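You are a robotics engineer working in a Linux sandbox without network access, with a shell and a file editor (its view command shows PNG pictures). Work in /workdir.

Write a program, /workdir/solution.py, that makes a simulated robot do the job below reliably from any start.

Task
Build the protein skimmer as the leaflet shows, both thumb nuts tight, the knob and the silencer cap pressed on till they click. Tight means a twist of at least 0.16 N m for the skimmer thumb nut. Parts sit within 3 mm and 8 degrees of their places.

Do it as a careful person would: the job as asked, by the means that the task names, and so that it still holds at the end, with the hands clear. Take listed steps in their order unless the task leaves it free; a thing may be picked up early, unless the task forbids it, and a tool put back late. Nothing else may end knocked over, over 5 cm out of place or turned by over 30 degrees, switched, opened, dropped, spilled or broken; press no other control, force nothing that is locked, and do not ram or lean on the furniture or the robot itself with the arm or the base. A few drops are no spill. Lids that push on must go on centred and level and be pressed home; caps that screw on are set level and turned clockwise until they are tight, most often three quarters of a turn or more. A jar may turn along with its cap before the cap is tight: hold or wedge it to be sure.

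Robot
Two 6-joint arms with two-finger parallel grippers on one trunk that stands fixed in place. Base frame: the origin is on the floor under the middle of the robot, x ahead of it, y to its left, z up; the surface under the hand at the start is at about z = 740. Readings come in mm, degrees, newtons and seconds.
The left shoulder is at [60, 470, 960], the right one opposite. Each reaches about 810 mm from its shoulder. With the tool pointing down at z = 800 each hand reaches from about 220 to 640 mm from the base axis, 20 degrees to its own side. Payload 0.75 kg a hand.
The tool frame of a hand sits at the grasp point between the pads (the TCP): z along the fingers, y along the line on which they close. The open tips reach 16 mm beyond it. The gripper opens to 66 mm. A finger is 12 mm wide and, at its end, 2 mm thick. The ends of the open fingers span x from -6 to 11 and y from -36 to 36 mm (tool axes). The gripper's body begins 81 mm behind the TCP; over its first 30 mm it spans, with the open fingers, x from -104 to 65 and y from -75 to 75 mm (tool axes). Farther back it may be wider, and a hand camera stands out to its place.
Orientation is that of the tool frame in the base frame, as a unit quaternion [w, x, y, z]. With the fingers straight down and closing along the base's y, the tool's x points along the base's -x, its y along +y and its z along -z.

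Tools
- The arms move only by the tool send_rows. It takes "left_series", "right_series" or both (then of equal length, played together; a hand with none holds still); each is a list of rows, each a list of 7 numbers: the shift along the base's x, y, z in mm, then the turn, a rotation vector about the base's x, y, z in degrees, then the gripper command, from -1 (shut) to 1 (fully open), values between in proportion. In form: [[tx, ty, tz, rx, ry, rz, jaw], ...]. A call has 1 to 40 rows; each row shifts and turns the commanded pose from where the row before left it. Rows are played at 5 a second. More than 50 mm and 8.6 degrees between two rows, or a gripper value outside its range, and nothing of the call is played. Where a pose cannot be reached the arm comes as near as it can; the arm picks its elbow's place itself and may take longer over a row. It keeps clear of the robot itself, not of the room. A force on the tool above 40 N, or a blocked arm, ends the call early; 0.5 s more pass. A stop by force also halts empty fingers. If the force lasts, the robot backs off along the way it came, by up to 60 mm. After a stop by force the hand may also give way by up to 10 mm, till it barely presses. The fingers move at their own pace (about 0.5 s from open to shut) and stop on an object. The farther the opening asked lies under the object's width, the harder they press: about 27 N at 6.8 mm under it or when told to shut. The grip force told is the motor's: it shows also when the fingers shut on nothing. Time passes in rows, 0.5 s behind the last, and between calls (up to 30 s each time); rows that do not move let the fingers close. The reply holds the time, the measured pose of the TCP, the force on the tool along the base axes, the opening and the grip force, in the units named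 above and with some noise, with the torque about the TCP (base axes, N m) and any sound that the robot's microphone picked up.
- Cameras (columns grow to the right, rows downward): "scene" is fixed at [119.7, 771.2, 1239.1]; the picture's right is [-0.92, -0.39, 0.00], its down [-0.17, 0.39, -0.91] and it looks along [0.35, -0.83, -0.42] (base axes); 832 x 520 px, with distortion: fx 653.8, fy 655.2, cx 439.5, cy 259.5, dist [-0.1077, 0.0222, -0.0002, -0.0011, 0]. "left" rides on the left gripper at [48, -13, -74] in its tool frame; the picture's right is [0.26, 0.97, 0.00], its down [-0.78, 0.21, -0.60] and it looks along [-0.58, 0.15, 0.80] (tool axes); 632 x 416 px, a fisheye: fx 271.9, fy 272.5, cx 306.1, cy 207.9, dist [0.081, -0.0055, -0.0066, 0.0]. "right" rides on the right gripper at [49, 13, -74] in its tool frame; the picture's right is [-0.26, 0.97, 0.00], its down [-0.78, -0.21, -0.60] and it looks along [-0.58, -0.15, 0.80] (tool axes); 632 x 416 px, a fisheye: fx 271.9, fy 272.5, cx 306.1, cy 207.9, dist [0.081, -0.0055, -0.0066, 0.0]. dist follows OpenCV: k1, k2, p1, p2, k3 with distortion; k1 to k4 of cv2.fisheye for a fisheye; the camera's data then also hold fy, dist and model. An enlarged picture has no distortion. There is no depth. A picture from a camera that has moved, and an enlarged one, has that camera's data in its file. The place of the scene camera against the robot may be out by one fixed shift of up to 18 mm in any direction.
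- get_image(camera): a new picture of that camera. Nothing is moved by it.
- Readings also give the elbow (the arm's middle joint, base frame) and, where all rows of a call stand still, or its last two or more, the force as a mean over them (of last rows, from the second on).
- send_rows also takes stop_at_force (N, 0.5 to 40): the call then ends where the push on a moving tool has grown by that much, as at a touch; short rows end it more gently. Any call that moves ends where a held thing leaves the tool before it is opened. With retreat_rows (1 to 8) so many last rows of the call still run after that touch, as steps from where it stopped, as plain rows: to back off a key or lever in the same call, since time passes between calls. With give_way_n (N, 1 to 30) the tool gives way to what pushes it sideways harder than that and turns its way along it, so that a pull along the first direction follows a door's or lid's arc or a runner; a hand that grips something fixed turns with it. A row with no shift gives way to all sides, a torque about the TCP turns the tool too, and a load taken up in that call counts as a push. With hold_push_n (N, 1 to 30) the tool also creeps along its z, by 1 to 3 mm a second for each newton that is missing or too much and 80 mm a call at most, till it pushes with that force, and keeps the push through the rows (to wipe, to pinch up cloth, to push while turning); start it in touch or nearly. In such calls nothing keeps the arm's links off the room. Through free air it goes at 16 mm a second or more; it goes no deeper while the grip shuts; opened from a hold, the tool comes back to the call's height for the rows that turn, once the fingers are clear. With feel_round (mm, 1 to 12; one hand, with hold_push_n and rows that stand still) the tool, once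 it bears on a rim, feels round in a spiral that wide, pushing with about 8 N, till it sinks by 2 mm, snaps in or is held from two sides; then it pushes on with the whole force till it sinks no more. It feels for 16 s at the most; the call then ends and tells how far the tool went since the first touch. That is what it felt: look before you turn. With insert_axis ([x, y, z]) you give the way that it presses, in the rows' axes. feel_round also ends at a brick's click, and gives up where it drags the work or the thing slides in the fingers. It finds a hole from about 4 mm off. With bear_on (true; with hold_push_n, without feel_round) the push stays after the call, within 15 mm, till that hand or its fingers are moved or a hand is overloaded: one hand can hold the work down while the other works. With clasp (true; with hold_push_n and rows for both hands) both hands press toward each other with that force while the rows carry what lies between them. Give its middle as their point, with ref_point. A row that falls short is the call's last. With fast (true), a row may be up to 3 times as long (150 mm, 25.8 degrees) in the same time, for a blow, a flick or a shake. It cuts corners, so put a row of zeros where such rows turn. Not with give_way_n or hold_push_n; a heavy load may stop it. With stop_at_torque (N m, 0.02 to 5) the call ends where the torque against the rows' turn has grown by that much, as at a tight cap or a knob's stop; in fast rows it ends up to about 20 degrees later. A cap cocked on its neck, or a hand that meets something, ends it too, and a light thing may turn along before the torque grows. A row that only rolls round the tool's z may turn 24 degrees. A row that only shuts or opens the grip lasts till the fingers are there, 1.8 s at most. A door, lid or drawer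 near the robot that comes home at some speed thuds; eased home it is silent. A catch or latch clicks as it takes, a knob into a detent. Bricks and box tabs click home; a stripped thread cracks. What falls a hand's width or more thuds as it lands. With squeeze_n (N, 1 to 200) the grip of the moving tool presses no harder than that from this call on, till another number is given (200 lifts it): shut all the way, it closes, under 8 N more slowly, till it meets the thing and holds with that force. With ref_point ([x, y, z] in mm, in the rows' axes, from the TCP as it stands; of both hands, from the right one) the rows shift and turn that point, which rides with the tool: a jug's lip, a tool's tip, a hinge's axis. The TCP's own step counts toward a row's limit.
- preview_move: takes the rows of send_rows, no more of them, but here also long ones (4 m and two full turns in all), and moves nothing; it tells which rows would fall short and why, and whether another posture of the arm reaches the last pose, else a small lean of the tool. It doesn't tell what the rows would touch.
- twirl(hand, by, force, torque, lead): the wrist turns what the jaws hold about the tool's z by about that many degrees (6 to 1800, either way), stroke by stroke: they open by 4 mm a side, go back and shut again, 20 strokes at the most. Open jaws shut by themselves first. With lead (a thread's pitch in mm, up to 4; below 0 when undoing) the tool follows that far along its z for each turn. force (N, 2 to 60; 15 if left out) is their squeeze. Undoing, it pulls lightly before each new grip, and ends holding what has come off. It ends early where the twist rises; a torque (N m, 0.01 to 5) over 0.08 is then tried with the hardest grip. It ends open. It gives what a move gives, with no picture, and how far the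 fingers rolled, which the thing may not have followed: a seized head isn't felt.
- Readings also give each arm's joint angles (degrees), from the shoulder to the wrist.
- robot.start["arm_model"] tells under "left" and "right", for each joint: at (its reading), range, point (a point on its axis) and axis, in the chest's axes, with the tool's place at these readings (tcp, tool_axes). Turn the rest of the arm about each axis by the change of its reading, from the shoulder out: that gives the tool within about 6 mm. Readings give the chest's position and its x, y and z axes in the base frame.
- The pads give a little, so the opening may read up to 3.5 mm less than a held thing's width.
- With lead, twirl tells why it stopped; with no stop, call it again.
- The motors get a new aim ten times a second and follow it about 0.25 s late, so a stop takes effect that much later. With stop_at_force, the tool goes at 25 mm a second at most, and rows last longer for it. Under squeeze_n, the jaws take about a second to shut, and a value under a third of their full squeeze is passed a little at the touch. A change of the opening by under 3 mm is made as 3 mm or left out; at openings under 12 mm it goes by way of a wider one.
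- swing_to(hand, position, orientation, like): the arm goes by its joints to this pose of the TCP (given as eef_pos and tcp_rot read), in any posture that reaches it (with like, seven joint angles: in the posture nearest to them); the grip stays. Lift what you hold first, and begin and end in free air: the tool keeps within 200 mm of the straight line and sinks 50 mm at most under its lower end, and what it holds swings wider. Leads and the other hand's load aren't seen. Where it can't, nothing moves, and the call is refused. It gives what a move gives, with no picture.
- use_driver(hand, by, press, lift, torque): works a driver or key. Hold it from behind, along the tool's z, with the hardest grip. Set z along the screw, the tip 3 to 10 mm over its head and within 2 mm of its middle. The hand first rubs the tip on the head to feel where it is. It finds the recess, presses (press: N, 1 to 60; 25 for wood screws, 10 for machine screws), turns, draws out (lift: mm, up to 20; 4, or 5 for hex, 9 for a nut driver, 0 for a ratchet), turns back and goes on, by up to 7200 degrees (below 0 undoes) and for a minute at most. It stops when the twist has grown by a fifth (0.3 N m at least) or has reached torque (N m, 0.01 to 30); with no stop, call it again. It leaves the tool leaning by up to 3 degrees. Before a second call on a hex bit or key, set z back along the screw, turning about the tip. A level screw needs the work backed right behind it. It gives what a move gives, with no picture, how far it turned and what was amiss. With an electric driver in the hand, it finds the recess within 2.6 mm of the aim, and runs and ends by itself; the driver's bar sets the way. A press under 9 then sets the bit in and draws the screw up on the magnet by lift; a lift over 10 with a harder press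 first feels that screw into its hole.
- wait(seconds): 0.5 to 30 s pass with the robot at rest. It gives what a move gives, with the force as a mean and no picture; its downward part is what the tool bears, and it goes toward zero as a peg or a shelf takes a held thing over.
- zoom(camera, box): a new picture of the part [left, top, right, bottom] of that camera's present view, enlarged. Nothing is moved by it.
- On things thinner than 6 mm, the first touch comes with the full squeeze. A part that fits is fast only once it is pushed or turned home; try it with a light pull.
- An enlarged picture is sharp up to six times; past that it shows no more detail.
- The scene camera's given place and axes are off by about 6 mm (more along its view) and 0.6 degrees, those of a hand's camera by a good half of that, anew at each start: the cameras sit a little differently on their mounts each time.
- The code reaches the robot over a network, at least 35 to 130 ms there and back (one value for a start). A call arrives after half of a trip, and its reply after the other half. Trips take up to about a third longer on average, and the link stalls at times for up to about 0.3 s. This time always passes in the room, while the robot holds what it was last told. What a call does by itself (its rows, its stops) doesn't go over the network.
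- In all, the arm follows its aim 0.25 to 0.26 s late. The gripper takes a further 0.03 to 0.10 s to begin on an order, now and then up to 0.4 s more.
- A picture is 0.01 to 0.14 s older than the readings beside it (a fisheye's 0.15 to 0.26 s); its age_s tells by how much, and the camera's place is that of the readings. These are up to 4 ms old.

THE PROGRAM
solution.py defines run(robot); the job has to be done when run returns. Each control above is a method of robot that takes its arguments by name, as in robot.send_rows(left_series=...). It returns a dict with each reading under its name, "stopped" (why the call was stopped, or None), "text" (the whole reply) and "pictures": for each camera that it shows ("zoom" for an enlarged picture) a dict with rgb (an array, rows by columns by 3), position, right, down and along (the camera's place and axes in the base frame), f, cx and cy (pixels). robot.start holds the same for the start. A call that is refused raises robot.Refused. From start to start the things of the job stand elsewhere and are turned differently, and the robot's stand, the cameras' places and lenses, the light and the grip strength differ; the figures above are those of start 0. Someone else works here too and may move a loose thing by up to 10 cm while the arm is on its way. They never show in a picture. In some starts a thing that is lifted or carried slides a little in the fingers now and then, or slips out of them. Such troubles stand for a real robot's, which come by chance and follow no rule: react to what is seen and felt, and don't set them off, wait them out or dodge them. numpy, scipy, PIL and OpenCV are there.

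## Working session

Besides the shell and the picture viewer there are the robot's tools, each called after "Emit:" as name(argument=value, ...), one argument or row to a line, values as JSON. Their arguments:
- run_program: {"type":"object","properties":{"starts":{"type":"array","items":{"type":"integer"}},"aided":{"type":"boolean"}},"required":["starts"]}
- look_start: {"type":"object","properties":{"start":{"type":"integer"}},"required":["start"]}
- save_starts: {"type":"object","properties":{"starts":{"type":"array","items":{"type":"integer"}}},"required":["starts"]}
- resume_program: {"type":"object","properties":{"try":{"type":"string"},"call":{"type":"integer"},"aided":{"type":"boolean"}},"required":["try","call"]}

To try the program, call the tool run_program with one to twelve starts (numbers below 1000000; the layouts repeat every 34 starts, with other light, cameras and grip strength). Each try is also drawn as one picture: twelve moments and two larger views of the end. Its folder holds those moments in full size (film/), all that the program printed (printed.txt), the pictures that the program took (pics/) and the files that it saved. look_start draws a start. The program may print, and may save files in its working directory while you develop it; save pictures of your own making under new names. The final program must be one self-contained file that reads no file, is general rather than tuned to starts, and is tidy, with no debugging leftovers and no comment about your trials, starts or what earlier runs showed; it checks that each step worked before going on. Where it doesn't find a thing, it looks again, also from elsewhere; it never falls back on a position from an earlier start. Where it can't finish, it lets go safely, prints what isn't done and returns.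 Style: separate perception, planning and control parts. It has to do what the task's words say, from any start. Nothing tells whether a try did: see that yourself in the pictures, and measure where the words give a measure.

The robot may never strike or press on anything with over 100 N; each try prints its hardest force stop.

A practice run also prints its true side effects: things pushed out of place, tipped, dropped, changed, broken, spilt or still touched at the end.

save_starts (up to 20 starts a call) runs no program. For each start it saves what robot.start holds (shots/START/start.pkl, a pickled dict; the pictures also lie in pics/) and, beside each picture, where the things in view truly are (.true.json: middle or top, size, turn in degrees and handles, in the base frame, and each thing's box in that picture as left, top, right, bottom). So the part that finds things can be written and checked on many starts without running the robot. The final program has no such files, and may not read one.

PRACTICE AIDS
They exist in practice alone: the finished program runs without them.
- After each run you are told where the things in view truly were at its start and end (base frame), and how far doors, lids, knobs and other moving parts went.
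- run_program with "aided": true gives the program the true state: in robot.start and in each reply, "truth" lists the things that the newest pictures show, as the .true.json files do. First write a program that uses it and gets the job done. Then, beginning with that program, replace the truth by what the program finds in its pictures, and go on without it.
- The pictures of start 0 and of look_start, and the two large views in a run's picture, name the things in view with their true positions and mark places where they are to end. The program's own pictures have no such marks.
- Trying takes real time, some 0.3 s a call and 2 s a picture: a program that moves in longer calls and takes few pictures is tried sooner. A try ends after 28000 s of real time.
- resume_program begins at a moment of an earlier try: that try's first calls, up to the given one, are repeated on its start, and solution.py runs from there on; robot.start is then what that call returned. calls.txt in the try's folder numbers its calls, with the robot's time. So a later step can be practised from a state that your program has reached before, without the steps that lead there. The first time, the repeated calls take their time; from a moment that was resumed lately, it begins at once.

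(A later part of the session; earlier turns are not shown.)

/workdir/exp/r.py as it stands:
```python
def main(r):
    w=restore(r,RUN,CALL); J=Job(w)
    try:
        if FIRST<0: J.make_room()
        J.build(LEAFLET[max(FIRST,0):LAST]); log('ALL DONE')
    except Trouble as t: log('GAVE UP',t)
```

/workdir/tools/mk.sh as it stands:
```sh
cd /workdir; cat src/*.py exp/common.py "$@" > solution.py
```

```bash
cd /workdir; cat src/k_job.py; cat exp/common.py exp/full.py; cat tools/rs.sh
```

```text
# ======================================================================
# Control: looking round
# ======================================================================

FINDING_ORDER = ("seal board", "pipe stand", "cone plate", "cup lid", "bubble plate", "collection cup", "pump", "knob",
                 "silencer cap", "first nut", "second nut", "silencer", "foam", "large seal", "small seal", "body tube",
                 "neck tube")
SURVEYS = ([(360, 450), (600, 450), (480, 360), (600, 270), (600, 90), (480, 180), (360, 90), (360, 270)],
           [(330, 360), (480, 520), (680, 380), (480, 270), (640, 180), (480, 40), (330, 0), (330, 180)])
VANTAGES = ((390, 0, 0), (330, 0.7, -1), (330, -0.6, 1), (360, 0.35, 0.8), (360, -0.3, -0.8))


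class Scout:
    """Takes the hands' cameras to where they find things."""

    def __init__(self, world, hands):
        self.world, self.hands, self.estimate = world, hands, world.estimate

    def overlook(self, arm, point, vantage):
        """Brings a camera over a point, if that can be done."""
        distance, around, roll = vantage
        q = overlook(arm, point, distance, around * arm.sign, roll * arm.sign)
        if q is None:
            return False
        if not any(self.world.holder(thing) is arm for thing in self.world.located()):
            arm.opening = Arm.OPEN
        try:
            self.hands.travel(arm, arm.pose_at(q))
        except Trouble:
            return False
        return True

    def cameras_over(self, point, most=3):
        """One after the other, cameras that have just been brought over a point."""
        arms = sorted(self.world.arms, key=lambda arm: norm(point - arm.origin))
        visits = (self.world.eyes[arm] for arm in arms for vantage in VANTAGES if self.overlook(arm, point, vantage))
        return itertools.islice(visits, most)

    def view(self, camera, point, half):
        return View(camera, self.world.picture(camera, point + lattice((-half, half), (-half, half), [0])))

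    def calibrate(self):
        """Finds the base, and learns the errors of both arms by looking at it from several sides."""
        base, middle = self.world.things["base"], np.array([480, 0, TABLE_Z])
        for arm in self.world.arms:
            arm.anchor()
        for arm in self.world.arms:
            self.hands.go_home(arm)
            self.world.look_at_fingers(arm)
        if not any(self.find_base(camera, self.view(camera, middle, 200)) for camera in self.cameras_over(middle, 8)):
            raise Trouble("the base is not found")
        for arm in self.world.arms:
            sightings = (vantage for vantage in VANTAGES if self.overlook(arm, base.T[:3, 3] + 50 * EZ, vantage)
                         and self.world.look(self.world.eyes[arm], base, least=0.4))
            if len(list(itertools.islice(sightings, 4))) < 2:
                raise Trouble(f"the {arm.side} camera does not make out the base")
            self.hands.go_home(arm)
            log('offsets', arm.joints.offsets / DEG)  #D

    def find_base(self, camera, view):
        """Locates the base with a camera whose errors are not known yet."""
        base, fits = self.world.things["base"], []
        for _, T in Chart(self.world, [view]).guesses(base):
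            self.estimate.put(base.frame, None, T, base.standing_spread(15))
            fits.append((self.world.fit(camera, view.picture, base.solids, base.frame), T))
        fit, T = max(fits, key=lambda entry: entry[0].quality, default=(None, None))
        if fit and fit.quality > 0.42:
            self.estimate.put(base.frame, None, T, base.standing_spread(60))
            self.world.accept(camera, fit, base.frame)
            base.located = True
        return base.located

    def missing(self):
        return [thing.name for thing in self.world.things.values() if not thing.located]

    def find_missing(self, views):
        """Locates what some views show of the missing things; gives whether none is missing now."""
        for name in FINDING_ORDER:
            if not self.world.things[name].located:
                Chart(self.world, views).find(self.world.things[name])
        return not self.missing()

    def survey(self):
        """Looks over the whole table, if need be twice, till nothing is missing."""
        views = []
        for points, vantage in zip(SURVEYS, VANTAGES[::3]):
            for arm in self.world.arms:
                for point in np.array([(x, y * arm.sign, TABLE_Z) for x, y in points]):
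                    if self.overlook(arm, point, vantage):
                        views.append(self.view(self.world.eyes[arm], point, 165))
            self.world.table = Chart(self.world, views).table()
            if self.find_missing(views):
                return
        raise Trouble(f"not found: {', '.join(self.missing())}")

    def sees(self, thing):
        """Whether a thing shows about where it is thought to be."""
        return any(self.world.look(camera, thing, least=0.36 if thing.glassy else 0.45)
                   for camera in self.cameras_over(thing.T[:3, 3], 2))

    def check_skimmer(self):
        """Locates the base anew with all that is on it; it may have been moved."""
        base, plate = self.world.things["base"], self.world.things["cone plate"]
        mark = plate if plate.frame.parent is base.frame else base
        self.estimate.loosen(base.frame, spreads(35, 0, 0, 10))
        around = base.T[:3, 3] + lattice((-170, 170), (-170, 170), [40])
        if not any(self.world.look(camera, mark, around=around, least=0.4) for camera in self.cameras_over(mark.T[:3, 3], 5)):
            raise Trouble("the skimmer is not found")
        self.world.jostle(base, 5)

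    def search(self, thing):
        """Looks for a thing round where it last was, and then everywhere."""
        thing.located, point = False, np.array([*thing.T[:2, 3], TABLE_Z])
        views = []
        for camera in self.cameras_over(point):
            views.append(self.view(camera, point, 165))
            if self.find_missing(views):
                return
        self.survey()


# ======================================================================
# The job
# ======================================================================

class Job:
    ATTEMPTS = 9

    def __init__(self, world):
        self.world, self.things = world, world.things
        self.planner = Planner(world)
        self.hands = Hands(world, self.planner)
        self.scout = Scout(world, self.hands)
        self.carry = self.picked_from = None

    def run(self):
        self.scout.calibrate()
        self.scout.survey()
        checkpoint(self.world, 'surveyed')  #D
        self.make_room()
        self.build(LEAFLET)

    def build(self, steps):
        self.planner.reserved = [(self.things["base"], self.things["base"].T)]
        for step in steps:
            checkpoint(self.world, '%d %s' % (LEAFLET.index(step), step.part))  #D
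            if step.part == "first nut":
                self.pair_nuts()
            self.insist(self.things[step.part], lambda attempt: self.advance(step, attempt))
        checkpoint(self.world, 'end')  #D

    def insist(self, thing, advance):
        """Repeats the next thing to do for a part till it is done, and sets right what goes wrong on the way."""
        for attempt in range(self.ATTEMPTS):
            try:
                if advance(attempt):
                    return
            except Trouble as trouble:
                print(f"{trouble}; looking again")
                log('TROUBLE', trouble)  #D
                self.recover(thing)
        raise Trouble(f"the {thing.name} could not be put in its place")

    def recover(self, thing):
        arm = self.world.holder(thing)
        if arm and not grips(arm, thing):
            self.world.estimate.attach(thing.frame, None)
            thing.located, arm = False, None
        for each in self.world.arms:
            self.hands.back_off(each)
        if arm:
            self.world.slipped(arm, thing, 4)
        if not self.world.holder(self.things["base"]):
            self.scout.check_skimmer()
        if not arm:
            self.world.jostle(thing, 20)
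            if not thing.located or not self.scout.sees(thing):
                self.scout.search(thing)

    def take(self, thing, carry):
        if carry.arm is None:
            raise Trouble(f"no hand can carry the {thing.name}")
        self.carry, self.picked_from = carry, thing.T
        self.hands.pick(thing, carry)

    def shift(self, thing, plan):
        """Carries a part to another place on the table."""
        if not self.world.holder(thing):
            self.take(thing, plan())
        self.hands.set_down(thing, self.carry)
        return True

    def make_room(self):
        """Brings the base to where both hands work well, after clearing loose parts from there."""
        base, place = self.things["base"], self.planner.work_place()
        if place is None:
            raise Trouble("there is no place for the base within reach")
        log('place', place[:2, 3], '%.0f' % (yaw_of(place) / DEG), 'from', base.T[:2, 3], '%.0f' % (yaw_of(base.T) / DEG))  #D
        self.planner.reserved = [(base, place)]
        for thing in self.planner.in_the_way(place):
            self.insist(thing, lambda _: self.shift(thing, lambda: self.planner.aside(thing)))
        if norm(twist_between(base.T, place) / spreads(8, 8, 5, 5)) > 1:
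            self.insist(base, lambda _: self.shift(base, lambda: self.planner.carry(base, base.T, place)))

    def pair_nuts(self):
        """Gives each stud the nut that lies on its side."""
        first, second = self.things["first nut"], self.things["second nut"]
        a, b = apply(self.things["base"].T, [step.seat for step in LEAFLET if step.finish == "screw"])
        if (a - b)[1] * (first.T - second.T)[1, 3] < 0:
            first.name, second.name = second.name, first.name
            self.things.update({nut.name: nut for nut in (first, second)})

    def advance(self, step, attempt):
        """Does what a part needs next; gives True once it is seen to sit fast in its place."""
        part, host = self.things[step.part], self.things[step.host]
        level, height, tilt = misfit(part, host.T @ pose(step.seat))
        if part.frame.parent is not host.frame or (step.finish != "slip on" and (level > 2.8 or tilt > 7)):
            self.bring(step)
        elif step.finish == "screw":
            if part.secured:
                return True
            self.hands.screw(step)
        elif height > min(1.2 + 0.3 * max(attempt - 1, 0), 2.4) or tilt > 6 or (step.finish == "click" and not part.secured):
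            self.hands.push(step)
        else:
            return True
        return False

    def bring(self, step):
        """Takes a part from where it is to its seat, passing it on over the table where one grasp will not do."""
        part = self.things[step.part]
        while not self.world.holder(part):
            low = step.gates[0] - 2 if step.finish == "slip on" else 0
            goal = raised(self.things[step.host].T @ pose(step.seat), low)
            route = self.planner.route(part, goal, step.gates[0] + HOVER - low, [0] if step.finish == "screw" else LEANS)
            self.take(part, route[0] if route else Carry())
            if len(route) > 1:
                self.insist(part, lambda _: self.shift(part, lambda: self.planner.aside(part)))
        self.hands.fit(step, self.carry)

    def park(self):
        for arm in self.world.arms:
            self.hands.back_off(arm)
            self.hands.go(arm, home_posture(arm))

import pickle, time, os, traceback
np.set_printoptions(precision=2, suppress=True, linewidth=200)
U6=spreads(1,1,1,1)
DBG=dict(n=0,t=0,f=None,keep=True)
def log(*a):
    if DBG['f'] is None: DBG['f']=open('dbg.txt','w')
    print('%d %.0f|'%(DBG['n'],DBG['t']),*a,file=DBG['f'],flush=True)
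class Rec:
    def __init__(s, robot):
        s.r=robot; s.start=robot.start; s.Refused=robot.Refused; s.log=[]; s.n=0; s.tag=None
        s.log.append(dict(n=0,call='start',kw={},rep=dict(robot.start),tag=None))
    def __getattr__(s,name):
        if name.startswith('__'): raise AttributeError(name)
        f=getattr(s.r,name)
        def g(**kw):
            s.n+=1
            r=f(**kw); DBG['n']=s.n; DBG['t']=r.get('time',DBG['t']); rep=dict(r)
            rep['pictures']={c:{k:(v if k!='rgb' else cv2.imencode('.jpg',v,[1,95,7,0x111111])[1]) for k,v in p.items()} for c,p in r.get('pictures',{}).items()}
            odd=[l for l in r['text'].split('\n') if not l.startswith(('time','left_','right_','chest','truth','Picture','picture','stops so far')) and 'joints allow' not in l]
            if odd and name!='zoom': log('   TEXT',name,' / '.join(odd)[:500])
            s.log.append(dict(n=s.n,call=name,kw=kw,rep=rep,tag=s.tag)); return r
        return g
    def save(s): pickle.dump(s.log,open('log.pkl','wb')); pickle.dump(FITS,open('fits.pkl','wb'))
def draw(pic,solids,T,others=(),im=None,text=None,up=1):
    if im is None: im=cv2.resize(np.ascontiguousarray(pic.rgb[...,::-1]),None,fx=up,fy=up,interpolation=cv2.INTER_CUBIC)
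    o=Outline(pic,solids,T,list(others),1.0,700)
    for p,c in zip(pic.project(apply(T,o.points)),o.contour):
        cv2.circle(im,tuple(int(v) for v in np.round(((p+.5)*up-.5)*16)),14,(255,0,255) if c else (0,255,255),-1,16,4)
    if text: cv2.putText(im,text,(5,22),0,.7,(0,255,0),2)
    return im
FITS=[]
def watch():
    os.makedirs('fits',exist_ok=True); plain=World.fit
    def fit(w,camera,picture,solids,frame):
        f=plain(w,camera,picture,solids,frame); name=([t.name for t in w.things.values() if t.frame is frame]+['fingers'])[0]
        d=both_parts(camera.frame.T[:3,:3])@twist_between(f.guess,f.T)/U6
        log('   fit',camera.name,name,'q%.2f n%d'%(f.quality,f.count),d.round(1))
        K={id(v):k for k,v in SHAPES.items()}
        FITS.append(dict(n=DBG['n'],cam=camera.name,name=name,T=f.T,G=f.guess,cov=f.covariance,C=camera.frame.T,q=f.quality,table=picture.table,others=[(K.get(id(s)) or [(b.material,b.corners) for b in s],T) for s,T,_ in f.others if s is not ARM_LINK]))
        picture.im=draw(picture,solids,f.T,[o[:2] for o in f.others],getattr(picture,'im',None)); picture.k=getattr(picture,'k',0)+1
        cv2.putText(picture.im,'%d %s %.2f'%(DBG['n'],name,f.quality),(5,24*picture.k),0,.8,(0,255,0),2)
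        cv2.imwrite('fits/%04d.jpg'%DBG['n'],picture.im); return f
    World.fit=fit; follow=Arm.follow
    def fol(a,path,**k):
        before=[a.angles,*path][-2]; follow(a,path,**k); a.robot.log[-1].update(side=a.side,want=path[-1]-a.joints.offsets,d=path[-1]-before,aim=a.last_aim,got=a.joints.read,rows=len(path))
    Arm.follow=fol
def run(robot):
    rec=Rec(robot); watch()
    try: main(rec)
    except BaseException: log(traceback.format_exc()); raise SystemExit(1)
    finally: rec.save()
NAMES={'skimmer base':'base','skimmer pump':'pump','air silencer':'silencer','silencer foam':'foam','skimmer thumb nut':'first nut','skimmer thumb nut2':'second nut'}
def truth(r):
    d={}
    for t in r['truth']:
        n=t['name']
        while n in d: n+='2'
        d[n]=t
    return d
def cheat(w,start):
    tr={NAMES.get(n,n):t for n,t in truth(start).items()}; T={}
    for n,t in tr.items(): T[n]=pose([*t['centre'][:2],t['foot_top_z'][0]],rot_z(t['yaw']*DEG))
    T['cone plate']=T['cone plate']@pose([0,-13,0]); T['seal board']=T['large seal']@pose([40,0,-17]); T['pipe stand']=T['outlet pipe']@pose([25,0,-8])
    if abs(T['base'][0,3]-405)<3: T['knob']=pose([521,-364,740]); T['silencer cap']=pose([387,-469.5,740])
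    w.table=table_top(lattice((215 if 'knob' in T else 253,800),(-560,560)))
    for n in T:
        t=w.things[n]; t.located=True; w.estimate.put(t.frame,None,T[n],spreads(1 if n=='base' else 2,.1,.02,0 if t.round else 1))
def checkpoint(w,name):
    F=w.estimate.frames; r=w.arms[0].robot
    pickle.dump(dict(start=r.start,P=w.estimate.P,frames=[(None if f.parent is None else F.index(f.parent),f.local) for f in F],table=w.table[0].corners[::2,:2],loc={n:(t.located,t.secured,F.index(t.frame)) for n,t in w.things.items()},
      arms=[(a.joints.read,a.joints.offsets,a.opening,a.extra_sag,a.last_aim,a.command) for a in w.arms],tables=[c.table for c in w.eyes.values()],n=r.n),open('ck_%d.pkl'%r.n,'wb')); log('CHECKPOINT',name)
def restore(r,run,n):
    d=pickle.load(open(f'/workdir/runs/{run}/ck_{n}.pkl','rb')); old(d); now=r.start; r.start=d['start']; w=World(r); F=w.estimate.frames; w.estimate.P=d['P']; w.table=table_top(d['table']) if 'table' in d else table_top(lattice((d['edge'],760),(-680,680))); r.n=DBG['n']=d['n']
    for f,(p,l) in zip(F,d['frames']): f.parent=None if p is None else F[p]; f.local=l
    for n,t in w.things.items(): t.located,t.secured,k=d['loc'][n]; t.frame=F[k]
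    for a,v in zip(w.arms,d['arms']):
        a.joints.read,a.joints.offsets,a.opening,a.extra_sag,a.last_aim,a.command=v
        if now: a.take(now)
    for c,t in zip(w.eyes.values(),d['tables']): c.table=t
    return w
def old(d):
    if 'edge' in d:
        del d['frames'][6]; d['frames']=[(p if p is None or p<6 else p-1,l) for p,l in d['frames']]; k=np.r_[0:36,42:len(d['P'])]; d['P']=d['P'][np.ix_(k,k)]; del d['tables'][0]
        d['loc']={n:(v,False,8+i) for i,(n,v) in enumerate(d['loc'].items())}
def main(r):
    w=World(r); J=Job(w)
    try: J.run(); log('ALL DONE')
    except Trouble as t: log('GAVE UP',t)
    J.park()
# usage: rs.sh RUN CALL FIRST LAST
cd /workdir; echo "RUN,CALL,FIRST,LAST='$1',$2,$3,$4" > /tmp/args.py; sh tools/mk.sh /tmp/args.py exp/r.py
```

```bash
cd /workdir; cat src/h_plan.py
```

```text
# ======================================================================
# Planning: clearance, ways through the air, grasps and places
# ======================================================================

SPINS = np.radians(np.arange(0, 360, 15))
LEANS = np.radians([0, 10, -10, 20, -20, 28, -28, 35, -35, 41, 46, 52])


def beyond(value, limit, scale):
    """A cost that grows with the square of how far a value lies past a limit."""
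    return max((value - limit) / scale, 0.0) ** 2


class Obstacles:
    """Points to keep clear of."""

    def __init__(self, clouds):
        self.points = np.vstack([np.zeros((0, 3)), *clouds])

    @classmethod
    def of_things(cls, placed):
        return cls(apply(T, cloud(thing.kind)) for thing, T in placed)

    @classmethod
    def of_arm(cls, arm, *postures):
        return cls(apply(T, surface(solids, 22.0)) for q in postures for solids, T in arm.bodies(q))

    def near(self, point, radius):
        return Obstacles([self.points[np.linalg.norm(self.points[:, :2] - point[:2], axis=1) < radius]])

    def gap(self, solids, T, enough):
        """The distance to some solids at a pose, if it is less than enough."""
        lowest = apply(T, bounds(solids))[:, 2].min()
        x, y, z = points = apply(inv(T), self.points[self.points[:, 2] > lowest - enough]).T.copy()
        for solid in solids:
            low, high = solid.low - max(enough, 0), solid.high + max(enough, 0)
            near = (z > low[2]) & (z < high[2]) & (x > low[0]) & (x < high[0]) & (y > low[1]) & (y < high[1])
            if near.any():
                enough = min(enough, solid.distance(points[:, near].T).min())
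        return enough


def height_over_table(solids, T):
    """How far blocks stay from the table, and from the platform that the arms stand on."""
    x, _, z = apply(T, np.vstack([solid.corners for solid in solids])).T
    return np.minimum(z - TABLE_Z, np.maximum(x - PLATFORM_X, z - PLATFORM_Z)).min()


def posture_cost(q):
    """Low where the elbow is bent, the wrist is far from straight and no joint is near its end."""
    if q is None:
        return math.inf
    _, _, elbow, twist, pitch, roll = q / DEG
    return beyond(elbow, 52, -18) + beyond(pitch, 35, -14) + (twist / 75) ** 2 + 0.5 * (roll / 150) ** 4


def grasp(thing, spin, lean, side=1):
    """The tool's pose in a part's axes."""
    grip, R = GRIPS[thing.kind], tool_axes(spin, lean)
    return pose([*grip.centre, grip.height] + side * grip.wall * R[:, 1] - R @ PADS, R)


def touch(thing, spin, lean):
    """The tool's pose in a part's axes with the fingertips resting on its top."""
    R = tool_axes(spin, lean)
    return pose(thing.height * EZ - R @ (PADS + [5 * np.sign(lean), 0, 2]), R)


def touch_width(thing):
    return 2 * thing.rim - (4 if thing.kind == "large seal" else 1.7)


def open_width(thing):
    return min(GRIPS[thing.kind].width + 12, Arm.OPEN)


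def approach_height(thing, T, tool):
    """How far the tool must rise from a grasp till the fingertips are well above the part."""
    return apply(T, thing.corners)[:, 2].max() - apply(tool, PADS)[2] + 24


def home_posture(arm):
    return arm.solve(pose([250, 380 * arm.sign, 1030], tool_axes(-0.4 * arm.sign)))


class Carry(NamedTuple):
    """An arm takes a part by a grasp and sets it at a pose."""
    cost: float = math.inf
    arm: Arm = None
    grasp: np.ndarray = None
    goal: np.ndarray = None


class Planner:
    def __init__(self, world):
        self.world = world
        self.reserved = []

    def standing(self, *but):
        """The things that stand in the room, with their poses."""
        return [(thing, thing.T) for thing in self.world.located()
                if thing not in but and not any(thing.frame.hangs_on(arm.tool) for arm in self.world.arms)]

    def way(self, arm, goal):
        """Joint angles to pass on the lowest free way to a posture, or None."""
        things = Obstacles.of_things(self.standing())
        other = self.world.other(arm)
        neighbour = Obstacles.of_arm(other, other.angles)
        held = [thing for thing in self.world.located() if thing.frame.parent is arm.tool]

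        def gap(q):
            bodies = arm.bodies(q, max(arm.opening, arm.width))
            floor = height_over_table(*bodies[0]) + 8
            for thing in held:
                bodies.append((thing.solids, arm.pose_at(q) @ thing.frame.local))
                floor = min(floor, apply(bodies[-1][1], thing.corners)[:, 2].min() - TABLE_Z + 8)
            return min(floor, *(min(things.gap(*body, 22), neighbour.gap(*body, 50) - 28) for body in bodies))

        def free(stations, margin):
            for a, b in zip([start, *stations], stations):
                for share in np.linspace(0, 1, int(np.abs(b - a) @ [520, 350, 250, 200, 200, 110] / 18) + 2)[1:]:
                    q = a + (b - a) * share
                    allowed = min(near - 2 + 0.05 * norm(forward(q)[:3, 3] - point) for point, near in ends)
                    if gap(q) < min(margin, allowed):
                        return False
            return True

        start = arm.angles
        ends = [(forward(q)[:3, 3], gap(q)) for q in (start, goal)]
        lowest = min(point[2] for point, _ in ends)
        for margin in (20, 12, 6):
            if free([goal], margin):
                return [goal]
            for detour, rise in itertools.product((False, True), range(40, 440, 45)):
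                middle = (climb(home_posture(arm), lowest + rise) or [home_posture(arm)])[-1:] * detour
                stations = climb(start, lowest + rise) + middle + climb(goal, lowest + rise)[::-1] + [goal]
                if free(stations, margin):
                    return stations
        return None

    def grasp_costs(self, arm, thing, T, grasps, rise, obstacles, bound, opening=None):
        """For each grasp of a part at a pose, the cost of coming to it from above."""
        hand, tips = HAND_BODY + hand_camera(arm.sign), fingers(opening or open_width(thing))
        itself = Obstacles.of_things([(thing, T)])
        costs = np.full(len(grasps), math.inf)
        for k, G in enumerate(grasps):
            tool = T @ G
            cost = posture_cost(arm.solve(tool))
            if cost >= bound[k] or min(height_over_table(tips, tool) - 1.2, height_over_table(hand, tool) - 6) < 0:
                continue
            top = max(rise, approach_height(thing, T, tool))
            cost = max(cost, 0.7 * posture_cost(arm.solve(raised(tool, top + 8))))
            gap = 14.0
            for up in np.linspace(4, top, 3) if cost < bound[k] else ():
                at = raised(tool, up)
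                gap = obstacles.gap(tips, at, obstacles.gap(hand, at, gap + 4) - 4)
                if gap < 2.5 or itself.gap(tips, at, 3) < 1.5 or itself.gap(hand, at, 8) < 7:
                    break
            else:
                costs[k] = cost + beyond(gap, 14, -7)
        return costs

    def carry(self, thing, start, goal, rise=0.0, leans=LEANS, bound=math.inf, placed=None):
        """The best way for one arm to take a part from one pose to another."""
        everything = Obstacles.of_things(self.standing(thing) if placed is None else placed)
        here, there = (everything.near(T[:3, 3], 260) for T in (start, goal))
        best, lift = Carry(bound), GRIPS[thing.kind].lift
        for lean, arm, side in itertools.product(leans, self.world.arms, (1, -1) if GRIPS[thing.kind].wall else (1,)):
            own = (lean / (28 * DEG)) ** 2 + 0.3 * (lean < 0)
            if own >= best.cost:
                continue
            grasps = [grasp(thing, spin, lean, side) for spin in SPINS]
            taking = own + self.grasp_costs(arm, thing, start, grasps, lift, here, np.full(len(SPINS), best.cost - own))
            first = np.full(len(SPINS), taking.argmin()) if thing.round else np.arange(len(SPINS))
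            if taking.min() >= best.cost:
                continue
            left = np.where(np.isinf(taking[first]), 0, min(best.cost, 1e9) - taking[first])
            total = taking[first] + self.grasp_costs(arm, thing, goal, grasps, rise, there, left)
            k = total.argmin()
            if total[k] < best.cost:
                best = Carry(total[k], arm, grasps[first[k]], spun(goal, SPINS[k] - SPINS[first[k]]))
        return best if best.arm else Carry()

    def push(self, thing, goal):
        """The best way to push a part down to a pose with the fingertips, one of them on its higher side."""
        obstacles, best = Obstacles.of_things(self.standing(thing)).near(goal[:3, 3], 260), Carry()
        for lean, arm in itertools.product(LEANS[:7], self.world.arms):
            touches = [touch(thing, spin, lean) for spin in SPINS]
            own = (lean / (10 * DEG)) ** 2 + np.array([
                norm(twist_between(arm.T, goal @ G) / spreads(300, 300, 180, 180))
                + (np.cross(thing.T[:3, 2], (goal @ G)[:3, 1])[2] / (3 * DEG)) ** 2 for G in touches])
            costs = own + self.grasp_costs(arm, thing, goal, touches, thing.T[2, 3] - goal[2, 3] + 24, obstacles,
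                                           best.cost - own, touch_width(thing) + 5)
            if costs.min() < best.cost:
                best = Carry(costs.min(), arm, touches[costs.argmin()], goal)
        return best

    def crowded(self, arm, poses):
        """Whether the other arm is too near for the tool to go to some poses."""
        other = self.world.other(arm)
        neighbour = Obstacles.of_arm(other, other.angles)
        postures = [arm.solve(T, limits=False) for T in poses]
        return any(neighbour.gap(*body, 35) < 35 for q in postures if q is not None for body in arm.bodies(q))

    def free_places(self, thing):
        """Poses on the table at which a part would stand clear of everything, the handiest first."""
        taken = np.vstack([apply(T, cloud(other.kind))[::3, :2] for other, T in self.standing(thing)])
        radius = np.linalg.norm(cloud(thing.kind)[:, :2], axis=1).max()
        spots = lattice(np.arange(270, 600, 20), np.arange(-480, 481, 20)).astype(float)
        room = cKDTree(taken).query(spots)[0] - radius
        for other, T in self.reserved:
            room = np.minimum(room, cKDTree(apply(T, cloud(other.kind))[:, :2]).query(spots)[0] - radius - 35)
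        reach = np.min([np.linalg.norm(spots - arm.origin[:2], axis=1) for arm in self.world.arms], axis=0)
        cost = np.abs(reach - 470) / 100 + np.linalg.norm(spots - thing.T[:2, 3], axis=1) / 300 + 2 * ramp(room, 50, 10)
        cost[(room < 12) | (self.world.inland(spots) < radius + 20)] = math.inf
        while cost.min() < math.inf:
            spot = spots[cost.argmin()]
            cost[np.linalg.norm(spots - spot, axis=1) < 55] = math.inf
            for turn in (0,) if thing.round else (0, 1, -1, 2):
                yield pose([*spot, TABLE_Z], rot_z(yaw_of(thing.T) + turn * math.pi / 2))

    def aside(self, thing):
        """A carry of a part to a free place."""
        best = Carry()
        for count, place in enumerate(self.free_places(thing)):
            best = min(best, self.carry(thing, thing.T, place, bound=best.cost), key=lambda carry: carry.cost)
            if best.cost < 1 + 0.5 * count:
                break
        return best

    def route(self, thing, goal, rise=0.0, leans=LEANS):
        """The carries that bring a part to a pose: one, or two with a new grasp on the table between them."""
        direct = self.carry(thing, thing.T, goal, rise, leans)
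        best, bound = [direct] if direct.arm else [], direct.cost - 3
        for count, place in enumerate(self.free_places(thing)):
            if bound < 1.5 + 0.4 * count:
                break
            second = self.carry(thing, place, goal, rise, leans, bound)
            first = self.carry(thing, thing.T, place, bound=bound - second.cost) if second.arm else second
            if first.arm:
                best, bound = [first, second], first.cost + second.cost
        return best

    def in_the_way(self, T):
        """The things that would stand too near the base at a pose."""
        plate, near = SHAPES["base"][0], []
        for thing, at in self.standing(self.world.things["base"]):
            points = apply(inv(T) @ at, cloud(thing.kind)[::4]) * [1, 1, 0] + 6 * EZ
            roomy = thing.round and thing.kind not in ("pump", "bubble plate", "body tube")
            if thing.frame.parent is None and plate.distance(points).min() < (35 if roomy else 14):
                near.append(thing)
        return near

    def work_place(self):
        """A pose for the base at which both arms reach it well and the nuts can be turned from straight above."""
        base, plate = self.world.things["base"], self.world.things["cone plate"]
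        shoulders = np.array([arm.origin[:2] for arm in self.world.arms])
        poses = [pose([x, y, TABLE_Z], rot_z(yaw)) for x, y, yaw in lattice(range(290, 420, 15), range(-120, 121, 20), SPINS[::2])]
        ranked = []
        for T in [base.T] + poses:
            studs = apply(T, [step.seat for step in LEAFLET if step.finish == "screw"])
            reach = np.linalg.norm(studs[:, None, :2] - shoulders, axis=2)
            if reach.min(1).max() < 565 and self.world.inland(apply(T, base.corners)).min() > 0:
                near = self.in_the_way(T)
                if all(thing.round for thing in near):
                    cost = beyond(reach.mean(0).max(), 530, 35) + beyond(reach.min(1).max(), 520, 30) + len(near)
                    ranked.append((cost, T, near))
        best, bound = None, math.inf
        for count, (cost, T, near) in enumerate(sorted(ranked, key=lambda entry: entry[0])):
            if cost + 0.15 * count >= bound:
                break
            if not np.allclose(T, base.T):
                cost += 1 + 0.5 * min(self.carry(base, base.T, T, placed=self.standing(base, *near)).cost, 30)
            if cost < bound:
                placed = self.standing(base, plate, *near) + [(base, T)]
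                cost += 0.5 * min(self.carry(plate, plate.T, T @ pose((0, -10, 127)), 35, placed=placed).cost, 10)
            if cost < bound:
                best, bound = T, cost
        return best

    def viewpoints(self, arm, point, clear_of=(), distances=(230, 280, 340), hidden_by=(), radius=25.0):
        """Postures from which a hand's camera sees a point from the side, the best first."""
        things = Obstacles.of_things(self.standing())
        other = self.world.other(arm)
        neighbour = Obstacles.of_arm(other, *(clear_of or [other.angles]))
        placed = [(thing.solids, T) for thing, T in self.standing()] + list(hidden_by)
        ranked = []
        for distance, around, elevation in itertools.product(distances, range(-60, 61, 20), (22, 35, 50)):
            q = view_posture(arm, point, distance, arm.azimuth(point) + around * DEG, elevation * DEG)
            if q is None:
                continue
            bodies = arm.bodies(q, Arm.OPEN)
            if height_over_table(*bodies[0]) < 40 or any(things.gap(*body, 25) < 25 or neighbour.gap(*body, 60) < 60
                                                         for body in bodies):
                continue
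            eye = (arm.pose_at(q) @ self.world.eyes[arm].frame.local)[:3, 3]
            targets = point + np.linspace(-radius, radius, 7)[:, None] * unit(np.cross(point - eye, EZ))
            depth = cast_rays([(solids, shifted(T, -eye)) for solids, T in placed], unit(targets - eye))[0]
            cost = 6 * np.mean(depth < distance - radius - 15) + distance / 100 + elevation / 30 + norm(q - arm.angles) / 3
            ranked.append((cost + 0.5 * posture_cost(q) + beyond(eye[0], 200, -70), q))
        return [q for _, q in sorted(ranked, key=lambda entry: entry[0])]


def climb(q, level, step=70):
    """Postures that take the tool straight up to a level over the shoulder, drawing it in where the arm is too short."""
    T, stations = forward(q), []
    rise = level - T[2, 3]
    for up in np.linspace(0, rise, int(rise / step) + 2)[1:] if rise > 5 else ():
        wrist = T[:3, 3] - T[:3, 2] * HAND + up * EZ
        wrist[2] = min(wrist[2], 480)
        wrist[:2] *= min(1, math.sqrt(599 ** 2 - wrist[2] ** 2) / norm(wrist[:2]))
        higher = inverse(pose(wrist + T[:3, 2] * HAND, T[:3, :3]), limits=False)
        higher[5] = q[5] + wrap(higher[5] - q[5])
        stations.append(np.clip(higher, JOINT_LOW, JOINT_HIGH))
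    return stations


def view_posture(arm, point, distance, azimuth, elevation, roll=0.0, squint=0.6):
    """Joint angles at which the hand's camera sees a point, squinting toward the gap between the fingers; or None."""
    sight = rot_z(azimuth) @ rot_y(elevation) @ EX
    R = tool_axes(azimuth, 0, roll)
    R = turn_onto(R @ unit([-squint, 0.27 * squint * arm.sign, 1]), sight) @ R
    return arm.solve(pose(point - sight * distance - R @ [48, -13 * arm.sign, -74], R))


def overlook(arm, point, distance=370.0, around=0.0, roll=0.0):
    """Joint angles at which the hand's camera looks steeply down at a point, or None."""
    views = [(view_posture(arm, point, distance, arm.azimuth(point) + around, elevation * DEG, roll, 0.35), elevation)
             for elevation in range(50, 90, 5)]
    return min(views, key=lambda view: posture_cost(view[0]) + ((view[1] - 68) / 15) ** 2)[0]
```

```bash
cd /workdir; cat src/g_arm.py src/c_parts.py
```

```text
# ======================================================================
# Control: one soft arm
# ======================================================================

class Trouble(Exception):
    """A step did not go as planned."""


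class Stopped(Trouble):
    """The robot ended a move early."""


class Arm:
    """Moves a tool to true poses, making up for the sag and friction of the joints."""

    OPEN = 66.0
    STIFFNESS = np.array([43, 265, 227, 10.4, 37, 10.4]) * 1000
    PLAY = spreads(0.25, 0.25, 0.06, 0.1)

    def __init__(self, robot, side, estimate):
        self.robot, self.side, self.estimate = robot, side, estimate
        self.sign = 1 if side == "left" else -1
        self.origin = np.round(np.add(robot.start["chest position"], robot.start["arm_model"][side]["point"][1]))
        self.shoulder = Frame(estimate, None, pose(self.origin + 4 * EX), spreads(3, 1.5, 0.3, 0.3))
        self.joints = Joints(estimate, self.shoulder)
        self.tool = Frame(estimate, self.joints, np.eye(4), self.PLAY)
        self.opening, self.push, self.extra_sag = self.OPEN, 0.0, np.zeros(6)
        self.clicks = 0
        self.take(robot.start)
        self.last_aim, self.command, self.unsettled = self.joints.read, forward(self.joints.read), False

    @property
    def T(self):
        return self.tool.T

    @property
    def angles(self):
        return self.joints.angles

    def bodies(self, q, width=OPEN, with_camera=True):
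        """The solids of the hand and the links at some joint angles, with their poses; no width leaves out the fingers."""
        joints = apply(self.shoulder.T, chain(q)[0])
        hand = HAND_BODY + hand_camera(self.sign) * with_camera + ([] if width is None else fingers(width))
        links = [(ARM_LINK, pose(a, turn_onto(EZ, unit(b - a)))) for a, b in zip(joints[1:3], joints[2:4])]
        return [(hand, self.pose_at(q)), *links]

    def take(self, reply):
        """Notes the readings of a reply."""
        self.text, self.stopped = reply["text"], reply["stopped"]
        self.clicks += any(sound in (reply.get("heard") or "") for sound in ("snap", "click"))
        self.width = reply[f"{self.side}_grip_width"]
        self.force = np.array(reply[f"{self.side}_force"])
        self.torque = np.array(reply[f"{self.side}_ft_torque"])
        q = np.radians(np.delete(reply[f"{self.side}_joint angles"], 2))
        q[[0, 3, 5]] *= -self.sign
        self.read_pose = pose(reply[f"{self.side}_eef_pos"], from_quaternion(reply[f"{self.side}_tcp_rot"]))
        self.take_pose(self.read_pose, q, 0.035 * DEG)

    def take_pose(self, T, q, spread):
        """Sharpens joint angles by a read pose of the tool."""
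        weights = 1 / spreads(0.07, 0.07, 0.04, 0.04)
        A = np.vstack([jacobian(q) * weights[:, None], np.eye(6) / spread])
        b = np.concatenate([twist_between(forward(q), shifted(T, -self.origin)) * weights, np.zeros(6)])
        q = q + np.linalg.lstsq(A, b, rcond=None)[0]
        self.estimate.fade(self.tool, 0.96 * math.exp(-norm(q - self.joints.read) / 0.3), self.PLAY)
        self.joints.read = q
        self.joints.correct()

    def solve(self, T, limits=True):
        """The true joint angles for a true pose of the tool, or None."""
        return inverse(inv(self.shoulder.T) @ T @ inv(self.tool.local), limits)

    def pose_at(self, q):
        return self.shoulder.T @ forward(q) @ self.tool.local

    def azimuth(self, point):
        return math.atan2(point[1] - self.origin[1], point[0] - self.origin[0])

    def sag(self, q):
        return np.radians([0, 0.17, 0.16, 1.0, 0.5, 0]) * weight_torques(q) + self.extra_sag

    def friction(self, q):
        return np.radians([0.26, 0.11 * max(weight_torques(q)[1], 4), 0.48, 0.17, 0.12, 0.18])

    def aim(self, q, coming_from):
        """What the motors must be told so that the joints come to rest at true angles."""
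        return q - self.joints.offsets - self.sag(q) + self.friction(q) * np.tanh((q - coming_from) / (0.02 * DEG))

    def send(self, aims, **options):
        """Plays motor aims as rows, rounded as the robot rounds them, adding rows where aims lie too far apart."""
        rows, jaw = [], float(np.clip(2 * self.opening / self.OPEN - 1, -1, 1))
        for aim in aims:
            target = forward(aim)
            step = twist_between(self.command, target)
            for left in range(int(max(norm(step[:3]) / 49, norm(step[3:]) / (8.5 * DEG))) + 1, 0, -1):
                row = twist_between(self.command, target) / left / spreads(1, 1, 1, 1)
                row = [*row[:3].round(1).tolist(), *row[3:].round(2).tolist()]
                self.command = nudged(self.command, row * spreads(1, 1, 1, 1))
                rows.append([*row, jaw])
        self.last_aim, self.unsettled = aims[-1], True
        for first in range(0, len(rows), 40):
            self.take(self.robot.send_rows(**{f"{self.side}_series": rows[first:first + 40]}, **options))
            if self.stopped or "out of reach" in self.text:
                why = self.stopped or f"the {self.side} arm fell short"
                self.anchor()
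                raise Stopped(why)

    def anchor(self):
        """Tells the arm outright to stay where it is, so that the pose that rows count from is known."""
        self.last_aim, self.push, self.unsettled = self.aim(self.angles, self.angles), 0.0, True
        self.command = forward(self.last_aim)
        self.take(self.robot.swing_to(hand=self.side, position=(self.command[:3, 3] + self.origin).tolist(),
                                      orientation=[float(v) for v in to_quaternion(self.command[:3, :3])]))

    def follow(self, path, push=0.0, **options):
        """Goes through true joint angles, one to a row; to push down, each joint is bent as far as that force bends it."""
        pushes = np.linspace(self.push, push, len(path) + 1)[1:]
        self.push = push
        self.send([self.aim(q, before) - force * jacobian(q)[2] / self.STIFFNESS
                   for before, q, force in zip([self.angles, *path], path, pushes)], **options)

    def rest(self, seconds=0.5):
        self.take(self.robot.wait(seconds=seconds))

    def swing(self, *stations):
        """Goes through joint angles by the joints, easing into the last."""
        path = []
        for a, b in zip([self.angles, *stations], stations):
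            for count in range(int(np.abs(b - a).max() / (9 * DEG)) + 1, 80):
                poses = [forward(a + (b - a) * k / count) for k in range(count + 1)]
                steps = np.array([twist_between(A, B) for A, B in zip(poses, poses[1:])]) / spreads(42, 42, 7.6, 7.6)
                if np.linalg.norm(steps.reshape(-1, 3), axis=1).max() < 1:
                    break
            path += [a + (b - a) * (k + 1) / count for k in range(count)]
        before = [self.angles, *path][-2]
        self.extra_sag = 0.5 * self.extra_sag
        self.follow(path[:-1] + [before + (path[-1] - before) * share for share in (0.65, 0.93, 1)])

    def straight(self, start, end, step):
        """Joint angles along a straight line between two poses of the tool."""
        twist = twist_between(start, end)
        count = int(max(norm(twist[:3]) / step, norm(twist[3:]) / (7 * DEG))) + 1
        path = [self.solve(nudged(start, twist * (k + 1) / count), limits=False) for k in range(count)]
        if any(q is None for q in path):
            raise Trouble(f"the {self.side} arm cannot reach along its way")
        return path

    def move(self, T, step=15.0, **options):
        self.follow(self.straight(self.T, T, step), **options)

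    def settle(self, T, level=0.5, height=1.0, tries=9):
        """Corrects the tool's place until the readings put it at a pose."""
        for count in range(tries):
            miss = twist_between(self.T, T)
            if max(norm(miss[:2]) / level, abs(miss[2]) / height) < 1 + 0.12 * count:
                return
            self.move(T)
            if min(norm(miss[:3]), norm(twist_between(self.T, T)[:3])) > 5:
                self.relax()
                raise Trouble(f"the {self.side} hand met something")
            error = np.clip(self.angles - self.solve(T, limits=False), -DEG, DEG)
            self.extra_sag = 0.95 * self.extra_sag + (0.2 + 0.25 * np.abs(error) / DEG) * error

    def grip(self, opening, **options):
        """Opens or shuts the fingers while the arm stays."""
        self.opening = opening
        self.send([self.last_aim], **options)

    def relax(self):
        """Takes the strain out of the joints where they are."""
        self.follow([self.angles] * 2)


# ======================================================================
# The robot's hand and the parts of the kit, in mm; a part's origin is the middle of its underside
# ======================================================================

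TABLE_Z = 740.0
PLATFORM_X, PLATFORM_Z = 195.0, 845.0

PADS = np.array([3.55, 0.0, 13.6])
HAND_BODY = [box(FINGER, *span, outlined=False) for span in (
    ((-21, 22), (-75, 75), (-104, -76)), ((-35, 35), (-45, 45), (-104, -91)), ((-35, 35), (-35, 35), (-215, -104)),
    ((-113, -35), (-24, 24), (-140, -98)))]
ARM_LINK = [rod(FINGER, 36, -25, 325, outlined=False)]


def table_top(corners):
    return [Block(TABLE, [(x, y, z) for x, y in corners for z in (TABLE_Z - 30, TABLE_Z)])]


@functools.lru_cache
def hand_camera(sign):
    return [box(FINGER, (22, 48), (-sign * 5, -sign * 22), (-94, -85), False),
            box(FINGER, (43, 68), (-sign * 1, -sign * 28), (-99, -70), False)]


@functools.lru_cache(maxsize=64)
def fingers(width):
    """The two fingers at an opening, in the tool's axes."""
    blade = (((-1.45, 8.55), (0.05, 1.7), 15.6), ((-19.3, 18.15), (4.95, 24.1), -34))
    bulge = (((-19, 18), (5, 24), -33), ((-23, 28), (5.5, 28), -43), ((-27, 31), (5.5, 29), -52),
             ((-27, 28), (5.5, 29), -60))
    root = (((-20, 22), (4, 29), -60), ((-20, 22), (4, 29), -76))
    return [Block(FINGER, [(x, side * (width / 2 + y), z) for xs, ys, z in piece for x in xs for y in ys], piece is blade)
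            for side in (1, -1) for piece in (blade, bulge, root)]


def tube(material, inner, outer, bottom, top):
    return Lathe(material, [(inner, bottom), (outer, bottom), (outer, top), (inner, top)])


def seal(inner, outer, c):
    return Lathe(BLACK, [(inner + c, 0), (outer - c, 0), (outer, c), (outer, 5 - c), (outer - c, 5), (inner + c, 5),
                         (inner, 5 - c), (inner, c)])


SHAPES = {
    "base": [
        Block(WHITE, [(sx * (89.8 - d), sy * (59.8 - d), z) for sx in (1, -1) for sy in (1, -1)
                      for d, z in ((1.9, 0), (0, 1.9), (0, 10.4), (1.6, 12))]),
        *[rod(WHITE, 6, 12, 127, (x, -10)) for x in (-66, 66)],
        *[Lathe(STEEL, [(0, 127), (3, 127), (3, 143), (1.9, 144), (0, 144)], (x, -10)) for x in (-66, 66)],
        Lathe(WHITE, [(20.75, 12), (25.2, 12), (25.2, 21.5), (23.7, 23), (22.25, 23), (20.75, 21.5)], (0, -10)),
        Lathe(BLUE, [(5.45, 12), (10.25, 12), (10.25, 26), (8.25, 26), (5.45, 23)], (-46, 36)),
        Lathe(RED, [(8.55, 12), (13.3, 12), (13.3, 26), (11.4, 26), (8.55, 23)], (46, 36))],
    "seal board": [box(WOOD, (-97, 72), (-35.5, 35.5), (0, 8)), box(WOOD, (-76.5, -4.5), (-8, 8), (8, 17)),
                   box(WOOD, (15, 66.5), (-6, 6), (8, 17))],
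    "pipe stand": [box(WOOD, (-51, 117.5), (-34.5, 34.5), (0, 8)), box(WOOD, (-46, 47), (-22, 22), (8, 40))],
    "pump": [Lathe(BLACK, [(0, 0), (19, 0), (20, 1), (20, 37), (16.4, 40), (5.95, 40), (5.95, 54.5), (4.5, 56), (0, 56)])],
    "large seal": [seal(25.87, 29.13, 0.65)],
    "bubble plate": [Lathe(RED, [(6.5, 0), (23.55, 0), (23.55, 10.5), (22.55, 11.5), (6.5, 11.5)])],
    "body tube": [tube(GLASS, 25.85, 29, 0, 110)],
    "cone plate": [
        box(RED, (-79.9, 79.9), (-35.8, 61.9), (0.1, 7.9)),
        Lathe(WHITE, [(11, 8), (29, 8), (18, 30.5), (18, 50), (15.55, 50), (14.4, 48.8), (14.4, 36), (11, 36)]),
        *[rod(RED, radius, 7, 7.92, at) for radius, at in ((3.75, (66, 0)), (3.75, (-66, 0)), (5.8, (-46, 46)),
                                                           (8.8, (46, 46)))]],
    "thumb nut": [Lathe(WHITE, [(3.4, 0), (8, 0), (8, 6), (12.55, 6), (12.55, 16), (11.5, 17), (3.4, 17)])],
    "air pipe": [Lathe(BLUE, [(2.75, 0), (4, 0), (5, 1), (5, 144), (4, 145), (2.75, 145)])],
    "outlet pipe": [Lathe(WHITE, [(5.5, 0), (7, 0), (8, 1), (8, 149), (7, 150), (5.5, 150)])],
    "silencer": [Lathe(BLUE, [(5.4, 0), (8.9, 0), (8.9, 9.7), (15, 14.2), (15, 16), (18.5, 19.3), (18.5, 27), (15, 27),
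                              (15, 35.6), (11.9, 35.6), (11.9, 16), (0, 16), (0, 12), (5.4, 12)])],
    "knob": [Lathe(BLACK, [(8.3, 0), (14.25, 0), (14.25, 11.3), (13.85, 11.8), (13.85, 15.6), (11.8, 17.7), (0, 17.7),
                           (0, 12), (8.3, 12)])],
    "foam": [Lathe(YELLOW, [(0, 0), (9.8, 0), (11.2, 1.4), (11.2, 30.5), (9.7, 32), (0, 32)])],
    "silencer cap": [Lathe(WHITE, [(15.4, 0), (18.35, 0), (18.35, 26.4), (16.35, 28.4), (0, 28.4), (0, 24), (15.4, 24)])],
    "neck tube": [tube(GLASS, 11.15, 14, 0, 63.6)],
    "small seal": [seal(14.55, 19.05, 0.8)],
    "collection cup": [tube(RED, 14.65, 29.05, 0, 3), tube(GLASS, 26, 29.05, 3, 59.7), tube(GLASS, 14.65, 17.3, 3, 21.7)],
    "cup lid": [Lathe(RED, [(0, 0), (23.2, 0), (25.2, 2), (25.2, 6), (30, 6), (30, 9), (29, 10), (0, 10)]),
                Lathe(WHITE, [(0, 10), (9, 10), (9, 24), (7, 26), (0, 26)])],
}

RIDERS = {"seal board": {"large seal": (-40, 0, 17), "small seal": (40, 0, 17)},
          "pipe stand": {"outlet pipe": (-25, 0, 8), "air pipe": (25, 0, 8)}}


@functools.lru_cache
def cloud(kind):
    return surface(SHAPES[kind], 5.0)


class Grip(NamedTuple):
    """Where the pads take a part: across its middle, or across its wall at a radius."""
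    height: float
    width: float
    wall: float = 0.0
    lift: float = 25.0
    pinch: float = 66.0
    centre: tuple = (0, 0)


GRIPS = {
    "base": Grip(17, 50.3, centre=(0, -10)), "large seal": Grip(4.3, 3.1, wall=27.6), "pump": Grip(30, 40),
    "bubble plate": Grip(7, 47.1), "body tube": Grip(99, 58), "cone plate": Grip(41, 36), "thumb nut": Grip(10, 25.1),
    "air pipe": Grip(136, 10, lift=52), "outlet pipe": Grip(140, 16, lift=52), "silencer": Grip(24, 37, lift=40),
    "knob": Grip(10, 28.3), "foam": Grip(26, 22.4, pinch=7), "silencer cap": Grip(19, 36.7), "neck tube": Grip(54, 28),
    "small seal": Grip(4.3, 4.4, wall=16.8), "collection cup": Grip(50, 58.1), "cup lid": Grip(19, 18),
}


class Step(NamedTuple):
    """A part goes to a seat in its host's axes; the gates are the heights above the seat at which it must enter."""
    part: str
    host: str
    seat: tuple
    gates: tuple
    finish: str = "press"


LEAFLET = [
    Step("large seal", "base", (0, -10, 12), (11,), "slip on"),
    Step("pump", "base", (0, -10, 12), (11,)),
    Step("bubble plate", "pump", (0, 0, 40), (16,)),
    Step("body tube", "base", (0, -10, 17), (47, 6)),
    Step("cone plate", "base", (0, -10, 127), (17,)),
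    Step("first nut", "base", (-66, -10, 135), (9,), "screw"),
    Step("second nut", "base", (66, -10, 135), (9,), "screw"),
    Step("air pipe", "base", (-46, 36, 12), (123, 14)),
    Step("outlet pipe", "base", (46, 36, 12), (123, 14)),
    Step("silencer", "air pipe", (0, 0, 133), (12,)),
    Step("knob", "outlet pipe", (0, 0, 138), (12,), "click"),
    Step("foam", "silencer", (0, 0, 16), (19.6,)),
    Step("silencer cap", "silencer", (0, 0, 27), (21, 8.6), "click"),
    Step("neck tube", "cone plate", (0, 0, 36), (14,)),
    Step("small seal", "neck tube", (0, 0, 14), (49.6,), "slip on"),
    Step("collection cup", "neck tube", (0, 0, 19), (44.6,)),
    Step("cup lid", "collection cup", (0, 0, 53.7), (6,)),
]
```

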